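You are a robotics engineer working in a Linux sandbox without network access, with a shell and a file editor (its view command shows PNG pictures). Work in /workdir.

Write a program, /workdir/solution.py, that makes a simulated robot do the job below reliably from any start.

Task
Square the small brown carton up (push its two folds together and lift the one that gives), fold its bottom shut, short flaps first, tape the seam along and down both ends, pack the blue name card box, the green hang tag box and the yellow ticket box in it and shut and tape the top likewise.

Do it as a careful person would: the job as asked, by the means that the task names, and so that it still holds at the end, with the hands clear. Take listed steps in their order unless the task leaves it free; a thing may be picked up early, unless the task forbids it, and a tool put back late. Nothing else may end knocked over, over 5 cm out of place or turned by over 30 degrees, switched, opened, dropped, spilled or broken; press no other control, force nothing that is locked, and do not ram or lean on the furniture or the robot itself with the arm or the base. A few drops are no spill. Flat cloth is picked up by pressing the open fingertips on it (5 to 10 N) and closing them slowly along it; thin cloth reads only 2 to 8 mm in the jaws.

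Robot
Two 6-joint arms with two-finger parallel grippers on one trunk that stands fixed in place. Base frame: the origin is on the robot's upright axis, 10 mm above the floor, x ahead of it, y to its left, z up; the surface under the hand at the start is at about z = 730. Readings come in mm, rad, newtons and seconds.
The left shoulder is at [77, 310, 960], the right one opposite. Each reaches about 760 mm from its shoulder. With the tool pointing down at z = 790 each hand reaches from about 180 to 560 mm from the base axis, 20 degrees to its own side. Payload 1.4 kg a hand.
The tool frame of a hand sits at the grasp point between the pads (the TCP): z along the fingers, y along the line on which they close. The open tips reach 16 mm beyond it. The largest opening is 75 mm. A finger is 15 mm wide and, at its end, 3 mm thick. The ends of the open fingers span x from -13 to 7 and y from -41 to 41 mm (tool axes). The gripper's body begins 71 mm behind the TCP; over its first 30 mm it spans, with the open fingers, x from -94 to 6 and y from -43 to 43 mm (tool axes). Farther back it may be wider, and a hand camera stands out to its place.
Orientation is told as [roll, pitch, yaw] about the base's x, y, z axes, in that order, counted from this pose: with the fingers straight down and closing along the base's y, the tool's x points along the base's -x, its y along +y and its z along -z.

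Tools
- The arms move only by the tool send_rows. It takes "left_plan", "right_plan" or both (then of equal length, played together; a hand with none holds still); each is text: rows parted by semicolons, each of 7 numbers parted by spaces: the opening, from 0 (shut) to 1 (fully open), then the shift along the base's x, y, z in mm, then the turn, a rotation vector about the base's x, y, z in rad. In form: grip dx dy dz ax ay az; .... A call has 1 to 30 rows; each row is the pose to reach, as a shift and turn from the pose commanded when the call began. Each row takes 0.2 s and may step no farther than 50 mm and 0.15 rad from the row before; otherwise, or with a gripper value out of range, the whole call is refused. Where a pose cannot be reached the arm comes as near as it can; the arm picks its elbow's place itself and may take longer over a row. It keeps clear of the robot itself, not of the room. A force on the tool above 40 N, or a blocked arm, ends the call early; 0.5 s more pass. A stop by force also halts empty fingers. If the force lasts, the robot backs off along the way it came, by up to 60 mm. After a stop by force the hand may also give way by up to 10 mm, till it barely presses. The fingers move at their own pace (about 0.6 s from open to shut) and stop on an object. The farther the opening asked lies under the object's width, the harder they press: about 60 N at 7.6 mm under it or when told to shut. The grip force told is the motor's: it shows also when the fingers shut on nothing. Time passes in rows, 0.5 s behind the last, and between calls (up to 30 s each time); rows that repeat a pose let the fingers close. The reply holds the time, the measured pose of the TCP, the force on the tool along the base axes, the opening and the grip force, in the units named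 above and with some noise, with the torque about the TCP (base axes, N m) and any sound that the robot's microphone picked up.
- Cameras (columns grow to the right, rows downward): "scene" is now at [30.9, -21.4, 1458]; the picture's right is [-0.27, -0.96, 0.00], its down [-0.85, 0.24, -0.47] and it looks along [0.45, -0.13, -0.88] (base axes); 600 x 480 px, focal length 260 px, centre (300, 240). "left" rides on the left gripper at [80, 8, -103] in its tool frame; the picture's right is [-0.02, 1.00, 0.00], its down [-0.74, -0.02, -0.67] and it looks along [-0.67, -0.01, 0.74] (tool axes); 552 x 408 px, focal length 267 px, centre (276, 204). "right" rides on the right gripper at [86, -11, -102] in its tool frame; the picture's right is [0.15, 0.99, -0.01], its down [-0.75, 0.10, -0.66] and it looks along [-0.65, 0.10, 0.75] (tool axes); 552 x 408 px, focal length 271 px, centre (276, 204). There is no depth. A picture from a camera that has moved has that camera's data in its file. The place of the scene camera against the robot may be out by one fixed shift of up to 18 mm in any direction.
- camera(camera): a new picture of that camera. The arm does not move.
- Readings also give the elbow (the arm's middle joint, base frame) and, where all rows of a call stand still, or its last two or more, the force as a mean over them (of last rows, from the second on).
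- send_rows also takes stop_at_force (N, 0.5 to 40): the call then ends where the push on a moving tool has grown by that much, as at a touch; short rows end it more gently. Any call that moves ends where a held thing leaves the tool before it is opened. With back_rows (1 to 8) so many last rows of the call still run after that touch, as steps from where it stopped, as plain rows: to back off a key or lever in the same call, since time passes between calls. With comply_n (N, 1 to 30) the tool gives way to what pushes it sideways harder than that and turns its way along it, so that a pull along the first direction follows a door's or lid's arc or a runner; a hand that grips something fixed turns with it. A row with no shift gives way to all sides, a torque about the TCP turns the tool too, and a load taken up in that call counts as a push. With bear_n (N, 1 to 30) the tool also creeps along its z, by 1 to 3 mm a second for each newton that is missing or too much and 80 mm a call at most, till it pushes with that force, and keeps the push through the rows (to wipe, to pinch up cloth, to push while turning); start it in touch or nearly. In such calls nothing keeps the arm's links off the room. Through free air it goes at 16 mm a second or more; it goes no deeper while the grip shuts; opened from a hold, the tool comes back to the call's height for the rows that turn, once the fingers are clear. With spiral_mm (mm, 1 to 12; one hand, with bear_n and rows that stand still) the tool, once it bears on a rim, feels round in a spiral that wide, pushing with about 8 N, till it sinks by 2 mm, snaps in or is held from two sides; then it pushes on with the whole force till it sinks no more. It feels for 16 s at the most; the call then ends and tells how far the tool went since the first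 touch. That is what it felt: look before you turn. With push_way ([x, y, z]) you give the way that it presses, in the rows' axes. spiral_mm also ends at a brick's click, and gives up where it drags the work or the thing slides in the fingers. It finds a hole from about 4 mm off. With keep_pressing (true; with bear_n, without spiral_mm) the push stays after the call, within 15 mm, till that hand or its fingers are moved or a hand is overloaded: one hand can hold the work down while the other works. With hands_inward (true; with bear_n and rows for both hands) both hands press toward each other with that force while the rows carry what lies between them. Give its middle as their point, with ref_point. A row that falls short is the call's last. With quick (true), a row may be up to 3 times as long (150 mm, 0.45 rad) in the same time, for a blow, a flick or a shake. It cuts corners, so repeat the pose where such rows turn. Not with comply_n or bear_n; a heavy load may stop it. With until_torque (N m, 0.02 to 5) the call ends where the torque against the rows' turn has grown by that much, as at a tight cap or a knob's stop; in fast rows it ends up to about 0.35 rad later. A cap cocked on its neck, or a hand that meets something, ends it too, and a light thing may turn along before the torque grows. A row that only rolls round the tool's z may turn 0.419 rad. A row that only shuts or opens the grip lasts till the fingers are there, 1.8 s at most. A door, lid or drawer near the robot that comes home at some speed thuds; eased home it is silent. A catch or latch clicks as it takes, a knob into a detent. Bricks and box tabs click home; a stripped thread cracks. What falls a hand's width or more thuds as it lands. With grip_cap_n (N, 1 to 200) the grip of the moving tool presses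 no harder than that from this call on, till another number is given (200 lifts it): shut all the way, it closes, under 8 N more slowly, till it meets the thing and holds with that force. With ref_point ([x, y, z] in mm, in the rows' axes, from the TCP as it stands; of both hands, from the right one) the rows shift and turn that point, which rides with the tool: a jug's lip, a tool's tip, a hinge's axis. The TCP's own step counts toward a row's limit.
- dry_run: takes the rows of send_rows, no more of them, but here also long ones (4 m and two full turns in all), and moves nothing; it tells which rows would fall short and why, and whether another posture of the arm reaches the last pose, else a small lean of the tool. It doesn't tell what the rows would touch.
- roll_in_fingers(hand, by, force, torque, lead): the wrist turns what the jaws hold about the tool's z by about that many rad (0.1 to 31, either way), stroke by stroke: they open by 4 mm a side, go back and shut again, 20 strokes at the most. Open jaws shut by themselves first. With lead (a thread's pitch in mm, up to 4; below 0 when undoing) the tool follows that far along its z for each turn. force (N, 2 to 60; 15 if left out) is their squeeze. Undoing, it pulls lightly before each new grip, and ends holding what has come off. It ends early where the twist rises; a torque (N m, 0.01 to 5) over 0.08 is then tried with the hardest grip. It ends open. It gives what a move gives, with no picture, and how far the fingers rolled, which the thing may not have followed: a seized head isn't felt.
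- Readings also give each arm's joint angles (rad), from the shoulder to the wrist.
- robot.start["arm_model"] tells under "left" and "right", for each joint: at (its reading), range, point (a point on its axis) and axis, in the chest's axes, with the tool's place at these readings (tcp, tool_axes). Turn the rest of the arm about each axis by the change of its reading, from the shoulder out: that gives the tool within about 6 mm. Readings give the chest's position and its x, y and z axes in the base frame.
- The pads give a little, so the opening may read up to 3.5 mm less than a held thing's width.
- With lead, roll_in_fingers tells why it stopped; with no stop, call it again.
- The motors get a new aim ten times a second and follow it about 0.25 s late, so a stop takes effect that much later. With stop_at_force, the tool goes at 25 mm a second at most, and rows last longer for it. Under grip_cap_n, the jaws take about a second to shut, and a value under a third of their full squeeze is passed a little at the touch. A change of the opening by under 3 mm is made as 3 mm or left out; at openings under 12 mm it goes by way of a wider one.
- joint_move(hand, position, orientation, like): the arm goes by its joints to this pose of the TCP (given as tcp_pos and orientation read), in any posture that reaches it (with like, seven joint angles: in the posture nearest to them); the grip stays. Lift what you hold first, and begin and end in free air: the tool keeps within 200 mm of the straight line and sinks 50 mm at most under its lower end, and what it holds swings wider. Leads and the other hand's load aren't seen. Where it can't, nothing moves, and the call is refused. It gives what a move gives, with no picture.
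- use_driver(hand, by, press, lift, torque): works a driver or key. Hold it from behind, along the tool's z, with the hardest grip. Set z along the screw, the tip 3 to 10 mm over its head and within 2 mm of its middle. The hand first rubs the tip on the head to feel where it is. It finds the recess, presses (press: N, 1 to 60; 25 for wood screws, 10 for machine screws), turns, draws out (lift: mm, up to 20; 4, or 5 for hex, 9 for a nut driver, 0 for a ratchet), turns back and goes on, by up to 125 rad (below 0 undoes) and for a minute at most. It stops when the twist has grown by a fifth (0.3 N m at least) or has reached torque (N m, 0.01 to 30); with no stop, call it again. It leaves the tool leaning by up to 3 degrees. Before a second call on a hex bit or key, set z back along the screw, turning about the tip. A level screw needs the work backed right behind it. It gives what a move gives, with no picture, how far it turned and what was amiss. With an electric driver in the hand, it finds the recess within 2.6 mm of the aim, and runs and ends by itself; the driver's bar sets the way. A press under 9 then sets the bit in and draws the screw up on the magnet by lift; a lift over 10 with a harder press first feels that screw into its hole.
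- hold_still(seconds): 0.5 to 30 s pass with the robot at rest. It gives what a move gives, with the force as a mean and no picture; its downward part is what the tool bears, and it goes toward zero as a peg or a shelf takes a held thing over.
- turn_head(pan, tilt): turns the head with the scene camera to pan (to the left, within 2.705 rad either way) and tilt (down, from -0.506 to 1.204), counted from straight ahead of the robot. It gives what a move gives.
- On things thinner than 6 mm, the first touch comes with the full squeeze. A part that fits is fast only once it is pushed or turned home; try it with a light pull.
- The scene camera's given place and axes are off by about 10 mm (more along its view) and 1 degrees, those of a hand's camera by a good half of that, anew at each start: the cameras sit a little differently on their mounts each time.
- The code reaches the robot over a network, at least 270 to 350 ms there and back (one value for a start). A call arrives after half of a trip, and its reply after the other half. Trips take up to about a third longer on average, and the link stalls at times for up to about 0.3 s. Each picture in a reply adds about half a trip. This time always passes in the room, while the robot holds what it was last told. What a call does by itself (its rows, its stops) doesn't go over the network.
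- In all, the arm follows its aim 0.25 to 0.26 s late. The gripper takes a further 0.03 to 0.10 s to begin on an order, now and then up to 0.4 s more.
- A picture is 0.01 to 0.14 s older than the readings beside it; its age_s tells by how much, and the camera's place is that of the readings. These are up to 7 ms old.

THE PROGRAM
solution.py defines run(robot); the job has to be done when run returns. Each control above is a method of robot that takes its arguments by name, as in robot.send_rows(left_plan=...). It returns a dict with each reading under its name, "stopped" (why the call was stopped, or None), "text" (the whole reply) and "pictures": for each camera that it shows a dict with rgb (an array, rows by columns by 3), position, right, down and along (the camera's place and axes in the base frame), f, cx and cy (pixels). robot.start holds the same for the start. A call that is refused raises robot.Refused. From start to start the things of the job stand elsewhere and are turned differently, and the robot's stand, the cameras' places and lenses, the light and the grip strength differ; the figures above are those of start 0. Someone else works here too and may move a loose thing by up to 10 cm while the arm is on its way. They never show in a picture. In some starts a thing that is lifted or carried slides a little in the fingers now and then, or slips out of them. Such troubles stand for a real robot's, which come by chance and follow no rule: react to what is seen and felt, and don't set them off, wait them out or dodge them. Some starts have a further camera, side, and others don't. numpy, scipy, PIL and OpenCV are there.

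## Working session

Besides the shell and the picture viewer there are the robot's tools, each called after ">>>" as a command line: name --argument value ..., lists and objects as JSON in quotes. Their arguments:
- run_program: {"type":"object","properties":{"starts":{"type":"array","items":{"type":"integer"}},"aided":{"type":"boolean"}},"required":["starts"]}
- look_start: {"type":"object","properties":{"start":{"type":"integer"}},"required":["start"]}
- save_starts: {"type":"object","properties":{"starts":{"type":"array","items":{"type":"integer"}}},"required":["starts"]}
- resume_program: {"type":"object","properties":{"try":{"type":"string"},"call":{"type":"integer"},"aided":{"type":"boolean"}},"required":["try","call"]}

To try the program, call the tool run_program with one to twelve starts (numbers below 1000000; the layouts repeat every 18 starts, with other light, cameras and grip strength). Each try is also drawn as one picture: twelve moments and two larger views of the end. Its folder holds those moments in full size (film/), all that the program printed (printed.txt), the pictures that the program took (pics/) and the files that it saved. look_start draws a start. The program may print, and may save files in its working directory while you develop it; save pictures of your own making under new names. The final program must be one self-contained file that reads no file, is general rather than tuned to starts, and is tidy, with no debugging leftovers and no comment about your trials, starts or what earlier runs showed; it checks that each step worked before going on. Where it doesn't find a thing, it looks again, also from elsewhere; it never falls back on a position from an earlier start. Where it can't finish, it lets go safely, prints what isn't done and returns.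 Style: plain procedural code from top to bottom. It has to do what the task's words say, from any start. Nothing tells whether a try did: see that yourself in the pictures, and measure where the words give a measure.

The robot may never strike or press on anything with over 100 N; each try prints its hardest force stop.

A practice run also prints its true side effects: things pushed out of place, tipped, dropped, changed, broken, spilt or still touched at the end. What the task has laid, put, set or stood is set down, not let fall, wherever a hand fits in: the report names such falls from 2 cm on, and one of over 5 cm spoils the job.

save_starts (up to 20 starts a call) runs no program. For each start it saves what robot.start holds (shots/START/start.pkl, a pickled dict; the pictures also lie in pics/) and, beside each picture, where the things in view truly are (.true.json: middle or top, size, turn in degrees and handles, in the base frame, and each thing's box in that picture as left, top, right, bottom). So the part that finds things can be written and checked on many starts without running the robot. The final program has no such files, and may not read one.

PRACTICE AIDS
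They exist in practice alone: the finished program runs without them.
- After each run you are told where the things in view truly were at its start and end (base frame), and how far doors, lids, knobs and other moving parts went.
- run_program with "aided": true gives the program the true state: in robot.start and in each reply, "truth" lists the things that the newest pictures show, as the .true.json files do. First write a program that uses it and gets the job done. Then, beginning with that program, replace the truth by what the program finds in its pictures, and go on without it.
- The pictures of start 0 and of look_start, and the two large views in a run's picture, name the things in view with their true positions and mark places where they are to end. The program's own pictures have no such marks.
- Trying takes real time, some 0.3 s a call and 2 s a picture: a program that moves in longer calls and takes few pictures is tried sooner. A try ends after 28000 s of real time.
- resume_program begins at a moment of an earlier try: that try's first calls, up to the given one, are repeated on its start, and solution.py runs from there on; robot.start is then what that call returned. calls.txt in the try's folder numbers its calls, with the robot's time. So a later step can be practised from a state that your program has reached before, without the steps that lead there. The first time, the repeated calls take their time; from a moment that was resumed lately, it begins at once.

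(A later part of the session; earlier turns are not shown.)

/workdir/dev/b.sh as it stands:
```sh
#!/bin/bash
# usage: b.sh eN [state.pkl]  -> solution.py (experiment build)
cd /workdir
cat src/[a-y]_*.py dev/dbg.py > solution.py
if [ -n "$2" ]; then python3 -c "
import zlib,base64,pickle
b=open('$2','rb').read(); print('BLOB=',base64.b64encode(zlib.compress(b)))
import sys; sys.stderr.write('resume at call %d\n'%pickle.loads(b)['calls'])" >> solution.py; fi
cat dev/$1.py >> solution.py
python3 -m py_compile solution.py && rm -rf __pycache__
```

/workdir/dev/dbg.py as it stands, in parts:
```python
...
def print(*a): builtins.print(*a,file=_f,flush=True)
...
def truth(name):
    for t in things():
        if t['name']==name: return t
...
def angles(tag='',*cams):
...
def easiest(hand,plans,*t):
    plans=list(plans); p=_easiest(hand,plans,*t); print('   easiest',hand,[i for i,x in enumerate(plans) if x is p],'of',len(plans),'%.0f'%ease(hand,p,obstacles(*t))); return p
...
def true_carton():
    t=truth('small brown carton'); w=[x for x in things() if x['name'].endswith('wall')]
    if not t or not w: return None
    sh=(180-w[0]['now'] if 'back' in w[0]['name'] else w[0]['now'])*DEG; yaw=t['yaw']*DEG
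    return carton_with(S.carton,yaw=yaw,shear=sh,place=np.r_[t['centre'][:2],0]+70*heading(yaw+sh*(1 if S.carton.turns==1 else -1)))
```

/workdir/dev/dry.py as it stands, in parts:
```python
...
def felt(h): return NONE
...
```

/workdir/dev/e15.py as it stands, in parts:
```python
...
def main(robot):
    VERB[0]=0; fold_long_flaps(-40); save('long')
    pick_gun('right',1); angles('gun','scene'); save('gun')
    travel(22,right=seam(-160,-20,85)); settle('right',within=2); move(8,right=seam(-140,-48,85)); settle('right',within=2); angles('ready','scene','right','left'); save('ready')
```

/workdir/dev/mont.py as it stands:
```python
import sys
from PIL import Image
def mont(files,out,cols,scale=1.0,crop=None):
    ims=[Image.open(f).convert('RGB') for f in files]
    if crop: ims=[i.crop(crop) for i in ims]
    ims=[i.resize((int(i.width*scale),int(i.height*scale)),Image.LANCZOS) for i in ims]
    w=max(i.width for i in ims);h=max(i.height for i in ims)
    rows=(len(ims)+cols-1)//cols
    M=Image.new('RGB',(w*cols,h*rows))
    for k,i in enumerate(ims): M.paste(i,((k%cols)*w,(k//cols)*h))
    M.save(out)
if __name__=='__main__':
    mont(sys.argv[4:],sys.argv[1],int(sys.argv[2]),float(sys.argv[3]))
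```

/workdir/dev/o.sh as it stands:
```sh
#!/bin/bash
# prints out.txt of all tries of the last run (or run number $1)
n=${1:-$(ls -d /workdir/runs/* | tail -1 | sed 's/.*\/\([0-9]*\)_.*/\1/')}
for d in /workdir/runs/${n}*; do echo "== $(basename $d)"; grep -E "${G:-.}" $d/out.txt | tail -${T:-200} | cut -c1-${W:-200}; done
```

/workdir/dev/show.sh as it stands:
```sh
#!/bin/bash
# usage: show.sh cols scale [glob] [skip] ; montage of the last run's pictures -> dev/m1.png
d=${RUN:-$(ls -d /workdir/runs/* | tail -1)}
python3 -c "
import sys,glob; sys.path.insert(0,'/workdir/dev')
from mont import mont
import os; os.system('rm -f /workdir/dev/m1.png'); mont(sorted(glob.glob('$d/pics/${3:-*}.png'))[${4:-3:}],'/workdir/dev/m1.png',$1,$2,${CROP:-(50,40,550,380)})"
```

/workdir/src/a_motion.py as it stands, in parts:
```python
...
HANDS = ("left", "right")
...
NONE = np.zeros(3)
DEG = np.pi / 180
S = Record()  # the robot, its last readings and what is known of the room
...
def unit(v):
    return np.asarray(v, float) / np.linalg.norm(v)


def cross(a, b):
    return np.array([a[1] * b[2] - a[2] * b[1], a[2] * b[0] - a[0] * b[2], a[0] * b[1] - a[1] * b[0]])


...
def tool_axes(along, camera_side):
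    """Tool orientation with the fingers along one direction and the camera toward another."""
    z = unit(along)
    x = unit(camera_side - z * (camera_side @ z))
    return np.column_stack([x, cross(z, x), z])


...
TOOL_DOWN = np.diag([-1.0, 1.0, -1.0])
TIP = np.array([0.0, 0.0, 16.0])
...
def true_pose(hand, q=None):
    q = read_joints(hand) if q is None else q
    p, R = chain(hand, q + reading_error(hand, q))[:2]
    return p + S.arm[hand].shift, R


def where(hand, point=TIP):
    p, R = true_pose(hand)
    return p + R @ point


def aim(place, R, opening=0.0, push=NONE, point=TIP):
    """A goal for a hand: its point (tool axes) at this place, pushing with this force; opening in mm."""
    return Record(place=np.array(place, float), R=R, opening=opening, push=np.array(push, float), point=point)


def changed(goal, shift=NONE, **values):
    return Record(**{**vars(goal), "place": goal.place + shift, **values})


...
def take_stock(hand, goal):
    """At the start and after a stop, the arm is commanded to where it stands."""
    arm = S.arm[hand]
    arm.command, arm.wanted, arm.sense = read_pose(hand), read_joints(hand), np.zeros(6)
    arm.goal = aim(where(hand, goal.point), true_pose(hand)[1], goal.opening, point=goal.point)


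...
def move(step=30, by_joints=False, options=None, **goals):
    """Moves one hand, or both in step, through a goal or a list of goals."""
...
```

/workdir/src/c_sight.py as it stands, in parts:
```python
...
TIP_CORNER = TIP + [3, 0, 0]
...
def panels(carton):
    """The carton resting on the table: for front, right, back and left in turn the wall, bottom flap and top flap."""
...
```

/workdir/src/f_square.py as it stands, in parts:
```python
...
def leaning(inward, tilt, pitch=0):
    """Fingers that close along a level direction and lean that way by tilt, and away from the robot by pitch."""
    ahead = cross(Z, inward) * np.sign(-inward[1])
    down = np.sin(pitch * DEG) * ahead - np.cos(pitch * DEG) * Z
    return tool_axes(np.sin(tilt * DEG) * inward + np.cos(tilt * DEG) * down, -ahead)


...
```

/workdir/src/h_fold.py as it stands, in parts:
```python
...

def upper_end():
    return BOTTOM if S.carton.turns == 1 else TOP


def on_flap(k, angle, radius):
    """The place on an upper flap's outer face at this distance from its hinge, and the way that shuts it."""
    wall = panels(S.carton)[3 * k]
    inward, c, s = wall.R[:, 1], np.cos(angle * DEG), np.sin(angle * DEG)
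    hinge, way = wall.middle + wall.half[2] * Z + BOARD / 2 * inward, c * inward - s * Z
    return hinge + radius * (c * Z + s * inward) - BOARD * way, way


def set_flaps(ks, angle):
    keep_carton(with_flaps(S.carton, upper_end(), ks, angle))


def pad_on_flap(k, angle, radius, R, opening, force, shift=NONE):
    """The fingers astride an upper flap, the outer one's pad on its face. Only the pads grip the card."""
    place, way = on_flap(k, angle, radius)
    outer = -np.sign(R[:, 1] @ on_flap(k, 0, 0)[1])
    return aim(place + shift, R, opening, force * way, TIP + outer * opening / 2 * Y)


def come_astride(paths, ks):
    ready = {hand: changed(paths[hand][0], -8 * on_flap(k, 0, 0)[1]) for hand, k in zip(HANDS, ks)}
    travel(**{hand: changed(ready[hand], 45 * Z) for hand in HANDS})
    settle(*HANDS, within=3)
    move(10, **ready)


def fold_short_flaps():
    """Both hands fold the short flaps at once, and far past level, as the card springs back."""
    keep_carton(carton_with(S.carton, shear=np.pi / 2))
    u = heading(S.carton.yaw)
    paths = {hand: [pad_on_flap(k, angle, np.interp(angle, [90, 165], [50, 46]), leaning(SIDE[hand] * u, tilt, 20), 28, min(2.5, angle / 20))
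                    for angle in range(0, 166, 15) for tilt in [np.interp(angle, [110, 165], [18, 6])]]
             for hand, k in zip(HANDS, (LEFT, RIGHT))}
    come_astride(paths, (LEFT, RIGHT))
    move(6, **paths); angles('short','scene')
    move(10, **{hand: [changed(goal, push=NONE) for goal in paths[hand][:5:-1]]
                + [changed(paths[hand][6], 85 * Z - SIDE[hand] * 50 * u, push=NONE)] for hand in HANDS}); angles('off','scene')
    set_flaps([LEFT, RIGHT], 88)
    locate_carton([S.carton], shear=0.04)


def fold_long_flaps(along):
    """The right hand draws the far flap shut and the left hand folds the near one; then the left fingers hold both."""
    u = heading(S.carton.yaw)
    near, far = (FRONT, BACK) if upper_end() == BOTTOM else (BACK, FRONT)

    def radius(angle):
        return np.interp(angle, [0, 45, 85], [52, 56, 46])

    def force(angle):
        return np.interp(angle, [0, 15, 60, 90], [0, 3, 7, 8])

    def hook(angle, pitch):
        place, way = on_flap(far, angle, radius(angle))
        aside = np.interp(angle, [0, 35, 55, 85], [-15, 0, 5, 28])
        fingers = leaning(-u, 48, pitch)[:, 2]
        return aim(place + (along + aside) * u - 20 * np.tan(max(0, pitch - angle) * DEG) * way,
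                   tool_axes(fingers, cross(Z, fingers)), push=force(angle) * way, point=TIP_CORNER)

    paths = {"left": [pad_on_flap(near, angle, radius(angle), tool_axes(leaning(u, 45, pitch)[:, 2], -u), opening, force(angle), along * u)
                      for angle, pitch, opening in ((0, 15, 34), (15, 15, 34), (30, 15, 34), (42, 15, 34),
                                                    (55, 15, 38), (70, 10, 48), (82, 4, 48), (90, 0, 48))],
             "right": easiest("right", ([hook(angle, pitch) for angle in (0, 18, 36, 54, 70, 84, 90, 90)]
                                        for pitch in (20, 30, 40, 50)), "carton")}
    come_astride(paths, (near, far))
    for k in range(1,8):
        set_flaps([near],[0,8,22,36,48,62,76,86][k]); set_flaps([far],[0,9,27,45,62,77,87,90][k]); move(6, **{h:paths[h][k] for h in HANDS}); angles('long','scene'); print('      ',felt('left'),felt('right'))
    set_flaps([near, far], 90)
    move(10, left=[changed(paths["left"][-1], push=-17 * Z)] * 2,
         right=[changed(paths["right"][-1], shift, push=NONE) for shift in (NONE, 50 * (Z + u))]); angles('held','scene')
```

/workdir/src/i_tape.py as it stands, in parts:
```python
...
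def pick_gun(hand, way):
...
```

View /workdir/dev/m1.png

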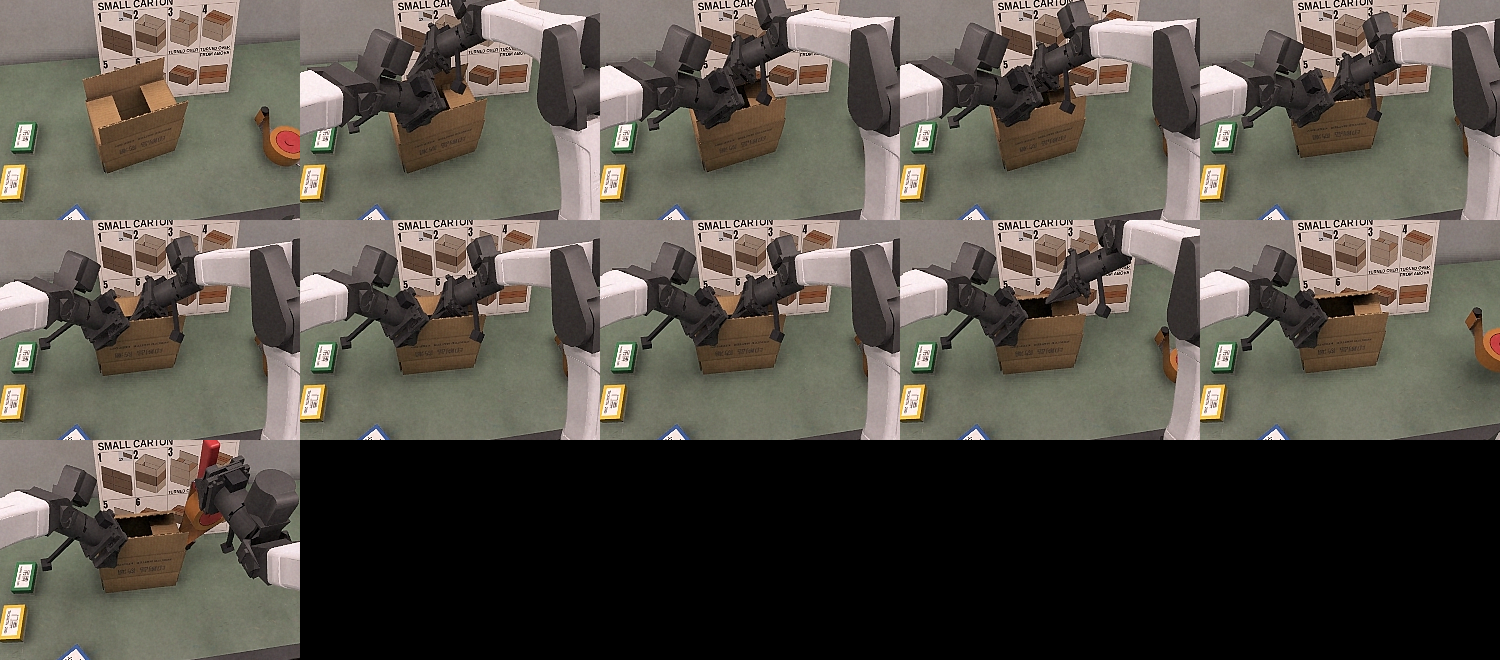

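```bash
cd /workdir && ls runs/037_start22/film; cat > dev/e16.py <<'E'
def main(robot):
    S.now=robot.start
    for h in HANDS: take_stock(h,aim(NONE,TOOL_DOWN,S.now[h+'_width']))
    angles('x','scene','left','right'); c=true_carton(); w=panels(c)[0]; print(S.now['left_width'])
    for h in HANDS:
        for y in (-17,17): print(h,y,((where(h,TIP+y*Y)-w.middle)@w.R-[0,2,45.5]).round(),(true_pose(h)[1].T@w.R).round(2).tolist())
E
dev/b.sh e16 runs/036_start22/state_staged.pkl
```

```text
00_316s.png
01_333s.png
02_377s.png
03_399s.png
04_420s.png
05_422s.png
06_426s.png
07_428s.png
08_432s.png
09_437s.png
10_471s.png
11_472s.pngresume at call 165
```

>>> resume_program --try "037_start22" --call 173 --aided true

```text
start 22: the program ran to its end; ended at 425 s after 3 calls; force stops 0; side effects: small carton back bottom is still touched; small carton front bottom is still touched; picture: runs/038_start22/film.png
truly, at the start (base frame, mm): small brown carton middle [332.0, -135.0, 739.0], turned -93.0 degrees; blue name card box middle [216.0, 116.0, 753.0], turned -56.0 degrees; small brown carton inside top [293.0, -133.0, 810.0], turned -93.0 degrees; green hang tag box middle [467.0, 127.0, 753.0], turned -155.0 degrees; yellow ticket box middle [349.0, 198.0, 753.0], turned 151.0 degrees; small brown carton left bottom flap middle [257.0, -91.0, 745.0], turned to 0.0 degrees (shut 90.0, open 0.0); small brown carton front bottom flap middle [251.0, -131.0, 739.0], turned to 0.0 degrees (shut 90.0, open 0.0); small brown carton left wall middle [334.0, -95.0, 745.0], turned to 2.0 degrees (shut 90.0, open 0.0); small brown carton left top flap middle [412.0, -100.0, 745.0], turned to 0.0 degrees (shut 90.0, open 0.0); small brown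 carton front top flap middle [413.0, -140.0, 739.0], turned to 0.0 degrees (shut 90.0, open 0.0); small brown carton back bottom flap middle [243.0, -270.0, 747.0], turned to 0.0 degrees (shut 90.0, open 0.0); small brown carton back wall middle [324.0, -275.0, 747.0], turned to 178.0 degrees (shut 90.0, open 0.0); small brown carton back top flap middle [405.0, -280.0, 747.0], turned to 0.0 degrees (shut 90.0, open 0.0)
truly, at the end (base frame, mm): small brown carton middle [384.0, -101.0, 853.0], turned -80.0 degrees; blue name card box middle [216.0, 116.0, 753.0], turned -56.0 degrees; small brown carton inside top [455.0, -89.0, 893.0], turned -80.0 degrees; green hang tag box middle [502.0, 238.0, 753.0], turned 173.0 degrees; yellow ticket box middle [358.0, 264.0, 753.0], turned 174.0 degrees; small brown carton back bottom flap middle [496.0, -88.0, 917.0], turned to 59.3 degrees (shut 90.0, open 0.0); small brown carton front bottom flap middle [392.0, -99.0, 934.0], turned to 13.9 degrees (shut 90.0, open 0.0); small brown carton left bottom flap middle [441.0, -17.0, 897.0], turned to 87.7 degrees (shut 90.0, open 0.0); small brown carton back wall middle [527.0, -83.0, 853.0], turned to 92.8 degrees (shut 90.0, open 0.0); small brown carton right bottom flap middle [470.0, -167.0, 896.0], turned to 88.8 degrees (shut 90.0, open 0.0); small brown carton left wall middle [437.0, 18.0, 853.0], turned to 87.2 degrees (shut 90.0, open 0.0); small brown carton right wall middle [474.0, -202.0, 853.0], turned to 87.2 degrees (shut 90.0, open 0.0); small brown carton left top flap middle [437.0, 18.0, 776.0], turned to 0.0 degrees (shut 90.0, open 0.0); small brown carton front top flap middle [383.0, -101.0, 772.0], turned to -1.0 degrees (shut 90.0, open 0.0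); small brown carton right top flap middle [474.0, -202.0, 776.0], turned to -0.0 degrees (shut 90.0, open 0.0); leaflet middle [698.0, -227.0, 870.0], turned -92.0 degrees
truly, parts that move: small brown carton left bottom flap turns from 90 (shut) to 0 (open) degrees: 0 at the start, 0 to 89.3 on the way, 87.7 at the end; small brown carton front bottom flap turns from 90 (shut) to 0 (open) degrees: 0 at the start, -1.5 to 13.9 on the way, 13.9 at the end; small brown carton left wall turns from 90 (shut) to 0 (open) degrees: 2 at the start, 2 to 87.2 on the way, 87.2 at the end; small brown carton left top flap turns from 90 (shut) to 0 (open) degrees: 0 at the start, 0 to 0 on the way, 0 at the end; small brown carton front top flap turns from 90 (shut) to 0 (open) degrees: 0 at the start, -1 to 1 on the way, -1 at the end; small brown carton back bottom flap turns from 90 (shut) to 0 (open) degrees: 0 at the start, -1.3 to 59.3 on the way, 59.3 at the end; small brown carton back wall turns from 90 (shut) to 0 (open) degrees: 178 at the start, 92.8 to 178 on the way, 92.8 at the end; small brown carton back top flap turns from 90 (shut) to 0 (open) degrees: 0 at the start, 0 to 2 on the way, 2 at the end
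```

```bash
cd /workdir && dev/o.sh; ls runs/038*/pics; CROP="(0,0,552,408)" dev/show.sh 3 1 '*' -3:
```

```text
== 038_start22
## 168 x 423.8 S[ 384 -101  853] y-80 t90 bbf=59 fbf=14 lbf=88 lw=87 rbf=89 sh=87
34.4
left -17 [-39.  21.  47.] [[-0.71, 0.13, -0.7], [-0.03, 0.98, 0.21], [0.71, 0.17, -0.69]]
left 17 [-40.  54.  54.] [[-0.71, 0.13, -0.7], [-0.03, 0.98, 0.21], [0.71, 0.17, -0.69]]
right -17 [-24. 104.  16.] [[-0.36, -0.93, -0.02], [-0.55, 0.19, 0.81], [-0.76, 0.3, -0.58]]
right 17 [-42. 111.  44.] [[-0.36, -0.93, -0.02], [-0.55, 0.19, 0.81], [-0.76, 0.3, -0.58]]
218_scene.json
218_scene.png
219_left.json
219_left.png
220_right.json
220_right.png
```

View /workdir/dev/m1.png

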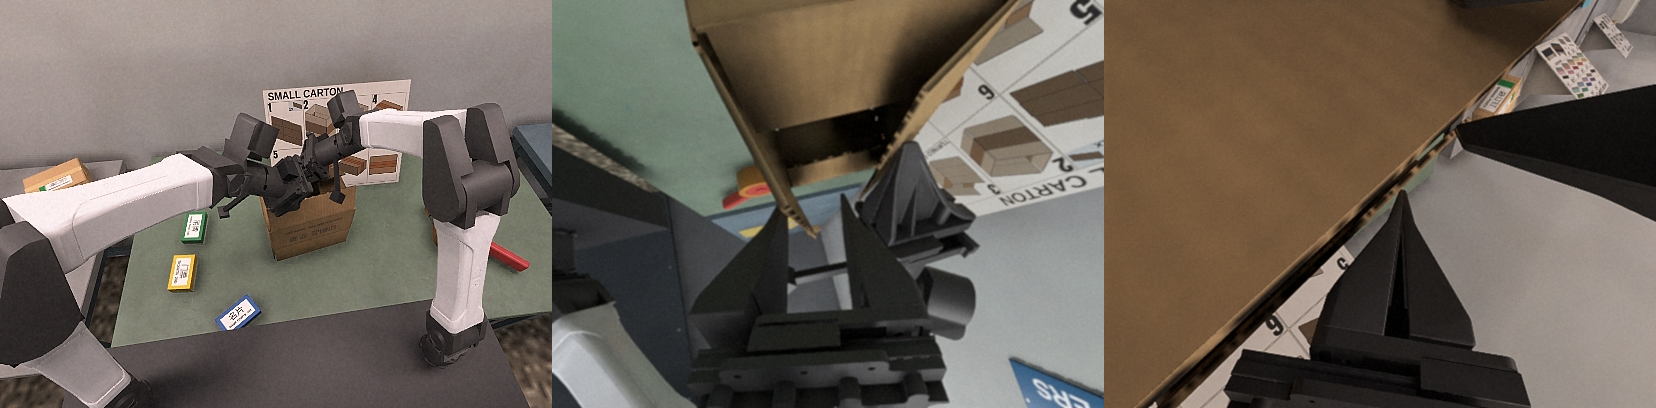

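```bash
cd /workdir && python3 - <<'E'
s=open('src/h_fold.py').read()
s=s.replace("[0, 45, 85], [52, 56, 46]","[0, 55, 90], [59, 57, 47]").replace("[0, 15, 60, 90], [0, 3, 7, 8]","[0, 15, 75, 90], [0, 5, 5.5, 8]")
s=s.replace("place, way = on_flap(far, angle, radius(angle))","place, way = on_flap(far, angle, 48)").replace("push=force(angle) * way, point=TIP_CORNER","push=(force(angle) - 1.5 * (0<angle<40)) * way, point=TIP_CORNER")
s=s.replace("(0, 18, 36, 54, 70, 84, 90, 90)","(0, 13, 28, 44, 62, 80, 90, 90)")
open('src/h_fold.py','w').write(s)
E
dev/b.sh e15 runs/036_start22/state_staged.pkl
```

```text
resume at call 165
```

>>> resume_program --try "036_start22" --call 165 --aided true

```text
start 22: the program ran to its end; ended at 468 s after 35 calls; force stops 0; side effects: small carton front bottom is still touched; order gun is still touched; picture: runs/039_start22/film.png
truly, at the start (base frame, mm): small brown carton middle [332.0, -135.0, 739.0], turned -93.0 degrees; blue name card box middle [216.0, 116.0, 753.0], turned -56.0 degrees; small brown carton inside top [293.0, -133.0, 810.0], turned -93.0 degrees; green hang tag box middle [467.0, 127.0, 753.0], turned -155.0 degrees; yellow ticket box middle [349.0, 198.0, 753.0], turned 151.0 degrees; small brown carton left bottom flap middle [257.0, -91.0, 745.0], turned to 0.0 degrees (shut 90.0, open 0.0); small brown carton front bottom flap middle [251.0, -131.0, 739.0], turned to 0.0 degrees (shut 90.0, open 0.0); small brown carton left wall middle [334.0, -95.0, 745.0], turned to 2.0 degrees (shut 90.0, open 0.0); small brown carton left top flap middle [412.0, -100.0, 745.0], turned to 0.0 degrees (shut 90.0, open 0.0); small brown carton front top flap middle [413.0, -140.0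, 739.0], turned to 0.0 degrees (shut 90.0, open 0.0); small brown carton back bottom flap middle [243.0, -270.0, 747.0], turned to 0.0 degrees (shut 90.0, open 0.0); small brown carton back wall middle [324.0, -275.0, 747.0], turned to 178.0 degrees (shut 90.0, open 0.0); small brown carton back top flap middle [405.0, -280.0, 747.0], turned to 0.0 degrees (shut 90.0, open 0.0)
truly, at the end (base frame, mm): small brown carton middle [414.0, -90.0, 853.0], turned -89.0 degrees; blue name card box middle [216.0, 116.0, 753.0], turned -56.0 degrees; small brown carton inside top [486.0, -89.0, 893.0], turned -89.0 degrees; green hang tag box middle [502.0, 238.0, 753.0], turned 173.0 degrees; yellow ticket box middle [358.0, 264.0, 753.0], turned 174.0 degrees; small brown carton left bottom flap middle [483.0, -16.0, 895.0], turned to 89.4 degrees (shut 90.0, open 0.0); small brown carton front bottom flap middle [422.0, -90.0, 934.0], turned to 12.6 degrees (shut 90.0, open 0.0); red tape gun middle [488.0, -260.0, 1009.0], turned -49.0 degrees; small brown carton left wall middle [484.0, 20.0, 853.0], turned to 87.2 degrees (shut 90.0, open 0.0); small brown carton back bottom flap middle [530.0, -95.0, 922.0], turned to 49.2 degrees (shut 90.0, open 0.0); small brown carton right bottom flap middle [489.0, -168.0, 895.0], turned to 89.6 degrees (shut 90.0, open 0.0); small brown carton back wall middle [558.0, -94.0, 853.0], turned to 92.8 degrees (shut 90.0, open 0.0); small brown carton front top flap middle [412.0, -91.0, 772.0], turned to -3.5 degrees (shut 90.0, open 0.0); small brown carton right wall middle [488.0, -204.0, 853.0], turned to 87.2 degrees (shut 90.0, open 0.0); leaflet middle [698.0, -227.0, 870.0], turned -92.0 degrees
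truly, parts that move: small brown carton left bottom flap turns from 90 (shut) to 0 (open) degrees: 0 at the start, 0 to 89.4 on the way, 89.4 at the end; small brown carton front bottom flap turns from 90 (shut) to 0 (open) degrees: 0 at the start, -1.5 to 15.8 on the way, 12.6 at the end; small brown carton left wall turns from 90 (shut) to 0 (open) degrees: 2 at the start, 2 to 88.2 on the way, 87.2 at the end; small brown carton left top flap turns from 90 (shut) to 0 (open) degrees: 0 at the start, 0 to 0 on the way, 0 at the end; small brown carton front top flap turns from 90 (shut) to 0 (open) degrees: 0 at the start, -3.6 to 0.8 on the way, -3.5 at the end; small brown carton back bottom flap turns from 90 (shut) to 0 (open) degrees: 0 at the start, -1.3 to 87.9 on the way, 49.2 at the end; small brown carton back wall turns from 90 (shut) to 0 (open) degrees: 178 at the start, 91.8 to 178 on the way, 92.8 at the end; small brown carton back top flap turns from 90 (shut) to 0 (open) degrees: 0 at the start, 0 to 1.4 on the way, 0.9 at the end
```

```bash
cd /workdir && dev/o.sh
```

```text
== 039_start22
   easiest right [1] of 4 36
## 170 long 418.6 S[383 -97 853] y-80 t90 bbf=13 fbf=9 lbf=88 lw=88 rbf=89 sh=88
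       [ 4.02  1.14 -0.43] [-3.54 -1.85 -1.07]
## 172 long 420.8 S[386 -98 853] y-81 t90 bbf=28 fbf=12 lbf=88 lw=88 rbf=89 sh=88
       [ 6.16 -0.61 -3.54] [-4.81 -3.03 -1.7 ]
## 174 long 422.9 S[388 -98 853] y-81 t90 bbf=44 fbf=16 lbf=88 lw=87 rbf=89 sh=87
       [ 6.3  -0.49 -4.28] [-5.32 -3.86 -2.96]
## 176 long 425.0 S[392 -98 853] y-81 t90 bbf=67 fbf=15 ftf=-3 lbf=88 lw=87 rbf=89 sh=87
       [ 6.79 -0.27 -5.8 ] [-3.59 -3.35 -3.08]
## 178 long 427.3 S[411 -90 853] y-88 t90 bbf=79 fbf=6 ftf=-2 rbf=89
       [ 1.14  1.53 -0.63] [-1.16 -3.54 -2.7 ]
## 180 long 429.6 S[413 -90 853] y-89 t90 bbf=88 fbf=9 ftf=-3
       [-0.22  2.31 -0.65] [-0.   -4.23 -3.78]
## 182 long 431.6 S[414 -90 853] y-89 t90 bbf=88 fbf=12 ftf=-3
       [-0.54  1.46 -3.39] [ 0.08 -4.04 -3.68]
## 184 held 435.8 S[413 -90 853] y-89 t90 bbf=49 fbf=12 ftf=-3 rbf=90 sh=87
SAVED long call 184
## 192 gun 453.2 S[414 -90 853] y-89 t90 bbf=49 fbf=13 ftf=-4 rbf=90 sh=87
SAVED gun call 192
## 200 ready 466.1 R[ 488 -260 1009] y-49 t93 S[414 -90 853] y-89 t90 bbf=49 fbf=13 ftf=-4 lbf=89 lw=87 rbf=90 sh=87
SAVED ready call 200
```

```bash
cd /workdir && python3 - <<'E'
s=open('src/h_fold.py').read()
a=s.index('    def radius(')
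s=s[:a]+'''    def tip_on(k, angle, R, point, clear=0.0):
        place, way = on_flap(k, angle, np.interp(angle, [0, 55, 90], [58, 55, 46]))
        return aim(place + along * u - clear * way, R, 0, np.interp(angle, [0, 15, 70, 90], [0, 4, 5, 8]) * way, point)

    def hook(angle, pitch):
        fingers = leaning(-u, 48, pitch)[:, 2]
        return tip_on(far, angle, tool_axes(fingers, cross(Z, fingers)), TIP_CORNER, 12 * np.tan(max(0, pitch - angle) * DEG))

    A = (0, 15, 30, 45, 60, 75, 90)
    paths = {"left": [tip_on(near, angle, tool_axes(leaning(u, 45, 20)[:, 2], -u), TIP, 3 * np.cos(angle * DEG)) for angle in A],
             "right": easiest("right", ([hook(angle, pitch) for angle in A] for pitch in (20, 30, 40, 50)), "carton")}
    come_astride(paths, (near, far))
    for k in range(1,7):
        set_flaps([near,far],A[k]-7); move(6, **{h:paths[h][k] for h in HANDS}); angles('long','scene'); print('      ',felt('left'),felt('right'))
    set_flaps([near, far], 90)
    aside = changed(paths["right"][-1], 35 * u)
    hold = [pad_on_flap(near, 90, 46, tool_axes(leaning(u, 45, pitch)[:, 2], -u), 48, 9, along * u) for pitch in (20, 0)]
    move(6, right=aside); angles('aside','scene')
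    move(6, left=hold); angles('span','scene','left')
    move(10, left=[aim(where("left"), hold[-1].R, 48, -14 * Z)] * 2,
         right=[changed(aside, shift, push=NONE) for shift in (NONE, 50 * (Z + u))]); angles('held','scene','left')
'''
open('src/h_fold.py','w').write(s)
E
python3 dev/dry.py e15 runs/036_start22/state_staged.pkl | grep -v '0. 0. 0.'; dev/b.sh e15 runs/036_start22/state_staged.pkl
```

```text
SAVE long calls 12 rows 117
SAVE gun calls 16 rows 166
SAVE ready calls 19 rows 205
calls 19 rows 205resume at call 165
```

>>> resume_program --try "036_start22" --call 165 --aided true

```text
start 22: the program ran to its end; ended at 480 s after 44 calls; force stops 0; side effects: order gun is still touched; picture: runs/040_start22/film.png
truly, at the start (base frame, mm): small brown carton middle [332.0, -135.0, 739.0], turned -93.0 degrees; blue name card box middle [216.0, 116.0, 753.0], turned -56.0 degrees; small brown carton inside top [293.0, -133.0, 810.0], turned -93.0 degrees; green hang tag box middle [467.0, 127.0, 753.0], turned -155.0 degrees; yellow ticket box middle [349.0, 198.0, 753.0], turned 151.0 degrees; small brown carton left bottom flap middle [257.0, -91.0, 745.0], turned to 0.0 degrees (shut 90.0, open 0.0); small brown carton front bottom flap middle [251.0, -131.0, 739.0], turned to 0.0 degrees (shut 90.0, open 0.0); small brown carton left wall middle [334.0, -95.0, 745.0], turned to 2.0 degrees (shut 90.0, open 0.0); small brown carton left top flap middle [412.0, -100.0, 745.0], turned to 0.0 degrees (shut 90.0, open 0.0); small brown carton front top flap middle [413.0, -140.0, 739.0], turned to 0.0 degrees (shut 90.0, open 0.0); small brown carton back bottom flap middle [243.0, -270.0, 747.0], turned to 0.0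 degrees (shut 90.0, open 0.0); small brown carton back wall middle [324.0, -275.0, 747.0], turned to 178.0 degrees (shut 90.0, open 0.0); small brown carton back top flap middle [405.0, -280.0, 747.0], turned to 0.0 degrees (shut 90.0, open 0.0)
truly, at the end (base frame, mm): small brown carton middle [467.0, -83.0, 853.0], turned -100.0 degrees; blue name card box middle [216.0, 116.0, 753.0], turned -56.0 degrees; green hang tag box middle [502.0, 238.0, 753.0], turned 173.0 degrees; yellow ticket box middle [358.0, 264.0, 753.0], turned 174.0 degrees; red tape gun middle [485.0, -258.0, 989.0], turned -84.0 degrees; small brown carton right bottom flap middle [526.0, -174.0, 896.0], turned to 88.8 degrees (shut 90.0, open 0.0); small brown carton front top flap middle [466.0, -83.0, 772.0], turned to -1.0 degrees (shut 90.0, open 0.0); small brown carton front bottom flap middle [468.0, -83.0, 935.0], turned to 1.3 degrees (shut 90.0, open 0.0); small brown carton back bottom flap middle [580.0, -109.0, 922.0], turned to 50.6 degrees (shut 90.0, open 0.0); small brown carton left top flap middle [556.0, 12.0, 776.0], turned to 0.0 degrees (shut 90.0, open 0.0); small brown carton left wall middle [556.0, 12.0, 853.0], turned to 87.2 degrees (shut 90.0, open 0.0); small brown carton left bottom flap middle [549.0, -23.0, 897.0], turned to 87.7 degrees (shut 90.0, open 0.0); small brown carton back wall middle [607.0, -114.0, 853.0], turned to 92.8 degrees (shut 90.0, open 0.0); small brown carton back top flap middle [607.0, -114.0, 772.0], turned to 1.3 degrees (shut 90.0, open 0.0); leaflet middle [706.0, -229.0, 870.0], turned -94.0 degrees
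truly, parts that move: small brown carton left bottom flap turns from 90 (shut) to 0 (open) degrees: 0 at the start, 0 to 89.5 on the way, 87.7 at the end; small brown carton front bottom flap turns from 90 (shut) to 0 (open) degrees: 0 at the start, -1.5 to 14.2 on the way, 1.3 at the end; small brown carton left wall turns from 90 (shut) to 0 (open) degrees: 2 at the start, 2 to 92.6 on the way, 87.2 at the end; small brown carton left top flap turns from 90 (shut) to 0 (open) degrees: 0 at the start, 0 to 0 on the way, 0 at the end; small brown carton front top flap turns from 90 (shut) to 0 (open) degrees: 0 at the start, -7.2 to 0.5 on the way, -1 at the end; small brown carton back bottom flap turns from 90 (shut) to 0 (open) degrees: 0 at the start, -1.3 to 90.3 on the way, 50.6 at the end; small brown carton back wall turns from 90 (shut) to 0 (open) degrees: 178 at the start, 87.4 to 178 on the way, 92.8 at the end; small brown carton back top flap turns from 90 (shut) to 0 (open) degrees: 0 at the start, 0 to 1.4 on the way, 1.3 at the end
```

```bash
cd /workdir && dev/o.sh
```

```text
== 040_start22
   easiest right [1] of 4 35
## 171 long 420.2 S[378 -98 853] y-79 t90 bbf=13 fbf=9 lbf=88 lw=88 rbf=89 sh=88
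       [ 5.29 -0.76 -2.32] [-4.05  0.04 -1.51]
## 173 long 422.3 S[380 -99 853] y-80 t90 bbf=29 fbf=14 lbf=88 lw=88 rbf=89 sh=88
       [ 7.13 -1.36 -4.03] [-4.83 -0.44 -2.39]
## 175 long 424.3 S[383 -98 853] y-81 t90 fbf=14 lbf=88 lw=89 rbf=89 sh=89
       [ 7.78 -0.51 -4.75] [-5.16 -0.78 -3.22]
## 177 long 426.4 S[387 -97 853] y-81 t90 bbf=57 fbf=10 ftf=-2 lbf=88 lw=89 rbf=89 sh=89
       [ 7.6   0.53 -4.69] [-5.37 -1.56 -3.89]
## 179 long 428.6 S[394 -91 853] y-83 t90 bbf=80 fbf=7 ftf=-3 rbf=89 sh=88
       [ 6.3  -0.67 -5.77] [-3.66 -0.76 -4.52]
## 181 long 430.7 S[400 -90 853] y-83 t90 bbf=90 fbf=6 ftf=-7 rbf=90
       [  6.6   -4.12 -12.1 ] [-2.18 -0.39 -6.07]
## 183 aside 433.2 S[400 -90 853] y-83 t90 bbf=90 fbf=6 ftf=-7 rbf=90
## 186 span 438.2 S[455 -88 853] y-106 t90 bbf=81 fbf=4 ftf=-2 lbf=90 lw=93 sh=93
## 189 held 443.8 S[454 -87 853] y-106 t90 bbf=51 lbf=88 lw=87 rbf=89 sh=87
SAVED long call 189
## 198 gun 462.8 S[ 455 -105  853] y-106 t90 bbf=51 lbf=88 lw=87 rbf=89 sh=87
SAVED gun call 198
## 209 ready 479.0 R[ 485 -258  989] y-84 t89 S[467 -83 853] y-100 t90 bbf=51 lbf=88 lw=87 rbf=89 sh=87
SAVED ready call 209
```

```bash
cd /workdir && python3 - <<'E'
s=open('src/h_fold.py').read()
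s=s.replace('''def fold_short_flaps():''','''def push_through(paths, most=12):
    """Takes the hands through their goals in step; a hand that lags pushes harder till it has caught up."""
    extra = dict.fromkeys(paths, 0.0)
    for stage in zip(*paths.values()):
        stage = dict(zip(paths, stage))
        for attempt in range(5):
            move(6, **{hand: changed(goal, push=goal.push + extra[hand] * unit(goal.push)) for hand, goal in stage.items()})
            lags = {hand: (goal.place - where(hand, goal.point)) @ unit(goal.push) for hand, goal in stage.items()}
            angles('push','scene'); print('      ',*[(round(lags[h]),round(extra[h],1),felt(h).round(1)) for h in paths])
            for hand, goal in stage.items():
                force = np.linalg.norm(goal.push)
                extra[hand] = np.clip(extra[hand] + 0.13 * lags[hand], -force, most - force)
            if max(lags.values()) < 5:
                break


def fold_short_flaps():''')
a=s.index("    for k in range(1,7):"); b=s.index("    set_flaps([near, far], 90)")
s=s[:a]+"    push_through({hand: path[1:] for hand, path in paths.items()})\n"+s[b:]
s=s.replace("A = (0, 15, 30, 45, 60, 75, 90)","A = (0, 15, 25, 35, 48, 62, 76, 90)")
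open('src/h_fold.py','w').write(s)
s=open('dev/e15.py').read()
s=s.replace("    pick_gun(","    if (truth('small brown carton front bottom flap') or {'now':90})['now']<80: return\n    pick_gun(")
open('dev/e15.py','w').write(s)
E
dev/b.sh e15 runs/036_start22/state_staged.pkl
```

```text
resume at call 165
```

>>> resume_program --try "036_start22" --call 165 --aided true

```text
start 22: the program ran to its end; ended at 450 s after 30 calls; force stops 0; side effects: none; picture: runs/041_start22/film.png
truly, at the start (base frame, mm): small brown carton middle [332.0, -135.0, 739.0], turned -93.0 degrees; blue name card box middle [216.0, 116.0, 753.0], turned -56.0 degrees; small brown carton inside top [293.0, -133.0, 810.0], turned -93.0 degrees; green hang tag box middle [467.0, 127.0, 753.0], turned -155.0 degrees; yellow ticket box middle [349.0, 198.0, 753.0], turned 151.0 degrees; small brown carton left bottom flap middle [257.0, -91.0, 745.0], turned to 0.0 degrees (shut 90.0, open 0.0); small brown carton front bottom flap middle [251.0, -131.0, 739.0], turned to 0.0 degrees (shut 90.0, open 0.0); small brown carton left wall middle [334.0, -95.0, 745.0], turned to 2.0 degrees (shut 90.0, open 0.0); small brown carton left top flap middle [412.0, -100.0, 745.0], turned to 0.0 degrees (shut 90.0, open 0.0); small brown carton front top flap middle [413.0, -140.0, 739.0], turned to 0.0 degrees (shut 90.0, open 0.0); small brown carton back bottom flap middle [243.0, -270.0, 747.0], turned to 0.0 degrees (shut 90.0, open 0.0); small brown carton back wall middle [324.0, -275.0, 747.0], turned to 178.0 degrees (shut 90.0, open 0.0); small brown carton back top flap middle [405.0, -280.0, 747.0], turned to 0.0 degrees (shut 90.0, open 0.0)
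truly, at the end (base frame, mm): small brown carton middle [445.0, -81.0, 853.0], turned -100.0 degrees; blue name card box middle [216.0, 116.0, 753.0], turned -56.0 degrees; green hang tag box middle [502.0, 238.0, 753.0], turned 173.0 degrees; yellow ticket box middle [358.0, 264.0, 753.0], turned 174.0 degrees; small brown carton front bottom flap middle [457.0, -83.0, 933.0], turned to 19.3 degrees (shut 90.0, open 0.0); small brown carton right bottom flap middle [504.0, -171.0, 896.0], turned to 88.8 degrees (shut 90.0, open 0.0); small brown carton back bottom flap middle [558.0, -107.0, 921.0], turned to 51.8 degrees (shut 90.0, open 0.0); small brown carton right wall middle [496.0, -206.0, 853.0], turned to 87.3 degrees (shut 90.0, open 0.0); small brown carton left bottom flap middle [527.0, -21.0, 897.0], turned to 87.7 degrees (shut 90.0, open 0.0); small brown carton back wall middle [586.0, -112.0, 853.0], turned to 92.7 degrees (shut 90.0, open 0.0); small brown carton front top flap middle [446.0, -81.0, 772.0], turned to 0.7 degrees (shut 90.0, open 0.0); small brown carton left top flap middle [535.0, 14.0, 776.0], turned to 0.0 degrees (shut 90.0, open 0.0); small brown carton left wall middle [535.0, 14.0, 853.0], turned to 87.3 degrees (shut 90.0, open 0.0); small brown carton right top flap middle [496.0, -206.0, 776.0], turned to -0.0 degrees (shut 90.0, open 0.0); small brown carton back top flap middle [585.0, -112.0, 772.0], turned to 1.0 degrees (shut 90.0, open 0.0); leaflet middle [698.0, -227.0, 870.0], turned -92.0 degrees
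truly, parts that move: small brown carton left bottom flap turns from 90 (shut) to 0 (open) degrees: 0 at the start, 0 to 89.7 on the way, 87.7 at the end; small brown carton front bottom flap turns from 90 (shut) to 0 (open) degrees: 0 at the start, -1.5 to 51.2 on the way, 19.3 at the end; small brown carton left wall turns from 90 (shut) to 0 (open) degrees: 2 at the start, 2 to 91.7 on the way, 87.3 at the end; small brown carton left top flap turns from 90 (shut) to 0 (open) degrees: 0 at the start, 0 to 0 on the way, 0 at the end; small brown carton front top flap turns from 90 (shut) to 0 (open) degrees: 0 at the start, -8.3 to 0.7 on the way, 0.7 at the end; small brown carton back bottom flap turns from 90 (shut) to 0 (open) degrees: 0 at the start, -1.3 to 90.3 on the way, 51.8 at the end; small brown carton back wall turns from 90 (shut) to 0 (open) degrees: 178 at the start, 88.3 to 178 on the way, 92.7 at the end; small brown carton back top flap turns from 90 (shut) to 0 (open) degrees: 0 at the start, 0 to 1.4 on the way, 1 at the end
```

```bash
cd /workdir && dev/o.sh
```

```text
== 041_start22
   easiest right [1] of 4 35
## 171 push 420.2 S[379 -98 853] y-79 t90 bbf=14 fbf=8 lbf=88 lw=88 rbf=89 sh=88
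       (3, 0.0, array([ 4.8, -0.1, -2. ])) (2, 0.0, array([-4.2, -0.1, -1.4]))
## 173 push 422.1 S[380 -98 853] y-79 t90 bbf=24 fbf=13 lbf=88 lw=88 rbf=89 sh=88
       (7, np.float64(0.4), array([ 6.9, -1.3, -3.7])) (4, np.float64(0.2), array([-4.8, -0.3, -2. ]))
## 175 push 423.6 S[380 -98 853] y-80 t90 bbf=25 fbf=13 lbf=88 lw=88 rbf=89 sh=88
       (6, np.float64(1.3), array([ 7.4, -1.1, -3.9])) (2, np.float64(0.7), array([-5. , -0.3, -1.9]))
## 177 push 425.1 S[381 -98 853] y-80 t90 bbf=27 fbf=14 lbf=88 lw=89 rbf=89 sh=89
       (4, np.float64(2.0), array([ 7.7, -0.7, -3.8])) (1, np.float64(1.0), array([-5. , -0.2, -1.6]))
## 179 push 426.9 S[384 -98 853] y-81 t90 bbf=38 fbf=20 lbf=88 lw=89 rbf=89 sh=89
       (5, np.float64(2.5), array([ 8. , -1.2, -5.5])) (3, np.float64(1.2), array([-5.5, -0.4, -2.8]))
## 181 push 429.0 S[384 -98 853] y-81 t90 bbf=51 fbf=36 lbf=88 lw=89 rbf=89 sh=89
       (4, np.float64(3.1), array([ 7.3, -0.9, -7.1])) (1, np.float64(1.5), array([-5.4, -0.9, -3.6]))
## 183 push 431.1 S[385 -98 853] y-81 t90 bbf=68 fbf=51 ftf=-2 lbf=88 lw=89 rbf=89
       (-1, np.float64(3.6), array([ 6.8, -0.5, -8.3])) (-4, np.float64(1.6), array([-4.1, -0.8, -4.2]))
## 185 push 433.7 S[400 -93 853] y-83 t90 bbf=90 fbf=25 ftf=-5
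       (-11, np.float64(3.4), array([ 5.8, -0. , -9. ])) (-16, np.float64(1.2), array([-2.2, -0.1, -4.4]))
## 187 push 435.9 S[404 -92 853] y-83 t90 bbf=90 fbf=25 ftf=-8
       (-7, np.float64(2.0), array([  6.4,  -4.5, -14.3])) (-6, np.float64(-0.9), array([-1. ,  0. , -5.7]))
## 189 aside 438.6 S[404 -92 853] y-83 t90 bbf=90 fbf=25 ftf=-8
## 192 span 443.5 S[447 -80 853] y-100 t90 bbf=87 fbf=19 lbf=90 lw=92 sh=92
## 195 held 449.1 S[445 -81 853] y-100 t90 bbf=52 fbf=19 lbf=88 lw=87 rbf=89 sh=87
SAVED long call 195
```

```bash
cd /workdir && python3 - <<'E'
s=open('src/h_fold.py').read()
a=s.index('    def tip_on(')
s=s[:a]+'''    def radius(angle):
        return np.interp(angle, [0, 60, 90], [58, 56, 52])

    def force(angle):
        return min(1, angle / 20) * CREASE / radius(angle)

    def hook(angle, pitch):
        place, way = on_flap(far, angle, radius(angle) - 5)
        fingers = leaning(-u, 48, pitch)[:, 2]
        aside = np.interp(angle, [50, 85], [-5, 28])
        return aim(place + (along + aside) * u - 17 * np.tan(max(0, pitch - angle) * DEG) * way,
                   tool_axes(fingers, cross(Z, fingers)), 0, 0.85 * force(angle) * way, TIP_CORNER)

    def pad(angle):
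        fingers = leaning(u, 45, np.interp(angle, [70, 90], [18, 0]))[:, 2]
        return pad_on_flap(near, angle, radius(angle), tool_axes(fingers, -u), 40, force(angle), along * u)

    paths = {"left": [pad(angle) for angle in (0, 18, 30, 42, 54, 66, 77, 85, 90)],
             "right": easiest("right", ([hook(angle, pitch) for angle in (0, 12, 22, 33, 45, 58, 75, 88, 90)] for pitch in (20, 30, 40, 50)), "carton")}
    come_astride(paths, (near, far))
    push_through({hand: path[1:] for hand, path in paths.items()})
    set_flaps([near, far], 90)
    move(10, left=[aim(where("left"), paths["left"][-1].R, 40, -17 * Z)] * 2,
         right=[changed(paths["right"][-1], shift, push=NONE) for shift in (NONE, 50 * (Z + u))]); angles('held','scene','left')
'''
s=s.replace("def upper_end():","CREASE = 380.0  # N mm that fold a long flap\n\n\ndef upper_end():").replace("round(extra[h],1)","'%.1f'%extra[h]")
open('src/h_fold.py','w').write(s)
E
python3 dev/dry.py e15 runs/036_start22/state_staged.pkl | grep -v 'array'; dev/b.sh e15 runs/036_start22/state_staged.pkl
```

```text
   ! 2 come_astride:34 fold_long_flaps:92 {'r carton': 0}
   ! 3 push_through:43 fold_long_flaps:93 {'r carton': 0}
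   ! 4 push_through:43 fold_long_flaps:93 {'r carton': -5}
   ! 5 push_through:43 fold_long_flaps:93 {'r carton': -12}
   ! 6 push_through:43 fold_long_flaps:93 {'r carton': -14}
   ! 7 push_through:43 fold_long_flaps:93 {'r carton': -18}
   ! 8 push_through:43 fold_long_flaps:93 {'r carton': -15}
   ! 9 push_through:43 fold_long_flaps:93 {'r carton': -16}
   ! 10 push_through:43 fold_long_flaps:93 {'r carton': -16}
SAVE long calls 12 rows 97
SAVE gun calls 16 rows 146
SAVE ready calls 19 rows 185
calls 19 rows 185resume at call 165
```

>>> resume_program --try "036_start22" --call 165 --aided true

```text
start 22: the program ran to its end; ended at 474 s after 43 calls; force stops 0; side effects: small carton back bottom is still touched; small carton front bottom is still touched; order gun is still touched; picture: runs/042_start22/film.png
truly, at the start (base frame, mm): small brown carton middle [332.0, -135.0, 739.0], turned -93.0 degrees; blue name card box middle [216.0, 116.0, 753.0], turned -56.0 degrees; small brown carton inside top [293.0, -133.0, 810.0], turned -93.0 degrees; green hang tag box middle [467.0, 127.0, 753.0], turned -155.0 degrees; yellow ticket box middle [349.0, 198.0, 753.0], turned 151.0 degrees; small brown carton left bottom flap middle [257.0, -91.0, 745.0], turned to 0.0 degrees (shut 90.0, open 0.0); small brown carton front bottom flap middle [251.0, -131.0, 739.0], turned to 0.0 degrees (shut 90.0, open 0.0); small brown carton left wall middle [334.0, -95.0, 745.0], turned to 2.0 degrees (shut 90.0, open 0.0); small brown carton left top flap middle [412.0, -100.0, 745.0], turned to 0.0 degrees (shut 90.0, open 0.0); small brown carton front top flap middle [413.0, -140.0, 739.0], turned to 0.0 degrees (shut 90.0, open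 0.0); small brown carton back bottom flap middle [243.0, -270.0, 747.0], turned to 0.0 degrees (shut 90.0, open 0.0); small brown carton back wall middle [324.0, -275.0, 747.0], turned to 178.0 degrees (shut 90.0, open 0.0); small brown carton back top flap middle [405.0, -280.0, 747.0], turned to 0.0 degrees (shut 90.0, open 0.0)
truly, at the end (base frame, mm): small brown carton middle [379.0, -96.0, 853.0], turned -85.0 degrees; blue name card box middle [216.0, 116.0, 753.0], turned -56.0 degrees; small brown carton inside top [450.0, -90.0, 893.0], turned -85.0 degrees; green hang tag box middle [502.0, 238.0, 753.0], turned 173.0 degrees; yellow ticket box middle [358.0, 264.0, 753.0], turned 174.0 degrees; small brown carton left bottom flap middle [442.0, -17.0, 895.0], turned to 90.0 degrees (shut 90.0, open 0.0); small brown carton front bottom flap middle [414.0, -93.0, 899.0], turned to 90.3 degrees (shut 90.0, open 0.0); small brown carton back bottom flap middle [487.0, -93.0, 899.0], turned to 90.3 degrees (shut 90.0, open 0.0); red tape gun middle [489.0, -260.0, 1007.0], turned -54.0 degrees; small brown carton left wall middle [441.0, 18.0, 853.0], turned to 87.2 degrees (shut 90.0, open 0.0); small brown carton back wall middle [522.0, -90.0, 853.0], turned to 92.8 degrees (shut 90.0, open 0.0); small brown carton right bottom flap middle [459.0, -169.0, 895.0], turned to 90.0 degrees (shut 90.0, open 0.0); small brown carton front top flap middle [382.0, -96.0, 772.0], turned to 4.8 degrees (shut 90.0, open 0.0); leaflet middle [698.0, -227.0, 870.0], turned -92.0 degrees
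truly, parts that move: small brown carton left bottom flap turns from 90 (shut) to 0 (open) degrees: 0 at the start, 0 to 90 on the way, 90 at the end; small brown carton front bottom flap turns from 90 (shut) to 0 (open) degrees: 0 at the start, -1.5 to 90.3 on the way, 90.3 at the end; small brown carton left wall turns from 90 (shut) to 0 (open) degrees: 2 at the start, 2 to 92.4 on the way, 87.2 at the end; small brown carton left top flap turns from 90 (shut) to 0 (open) degrees: 0 at the start, 0 to 0 on the way, 0 at the end; small brown carton front top flap turns from 90 (shut) to 0 (open) degrees: 0 at the start, 0 to 5.1 on the way, 4.8 at the end; small brown carton back bottom flap turns from 90 (shut) to 0 (open) degrees: 0 at the start, -1.3 to 90.3 on the way, 90.3 at the end; small brown carton back wall turns from 90 (shut) to 0 (open) degrees: 178 at the start, 87.6 to 178 on the way, 92.8 at the end; small brown carton back top flap turns from 90 (shut) to 0 (open) degrees: 0 at the start, 0 to 1.4 on the way, 0.8 at the end
```

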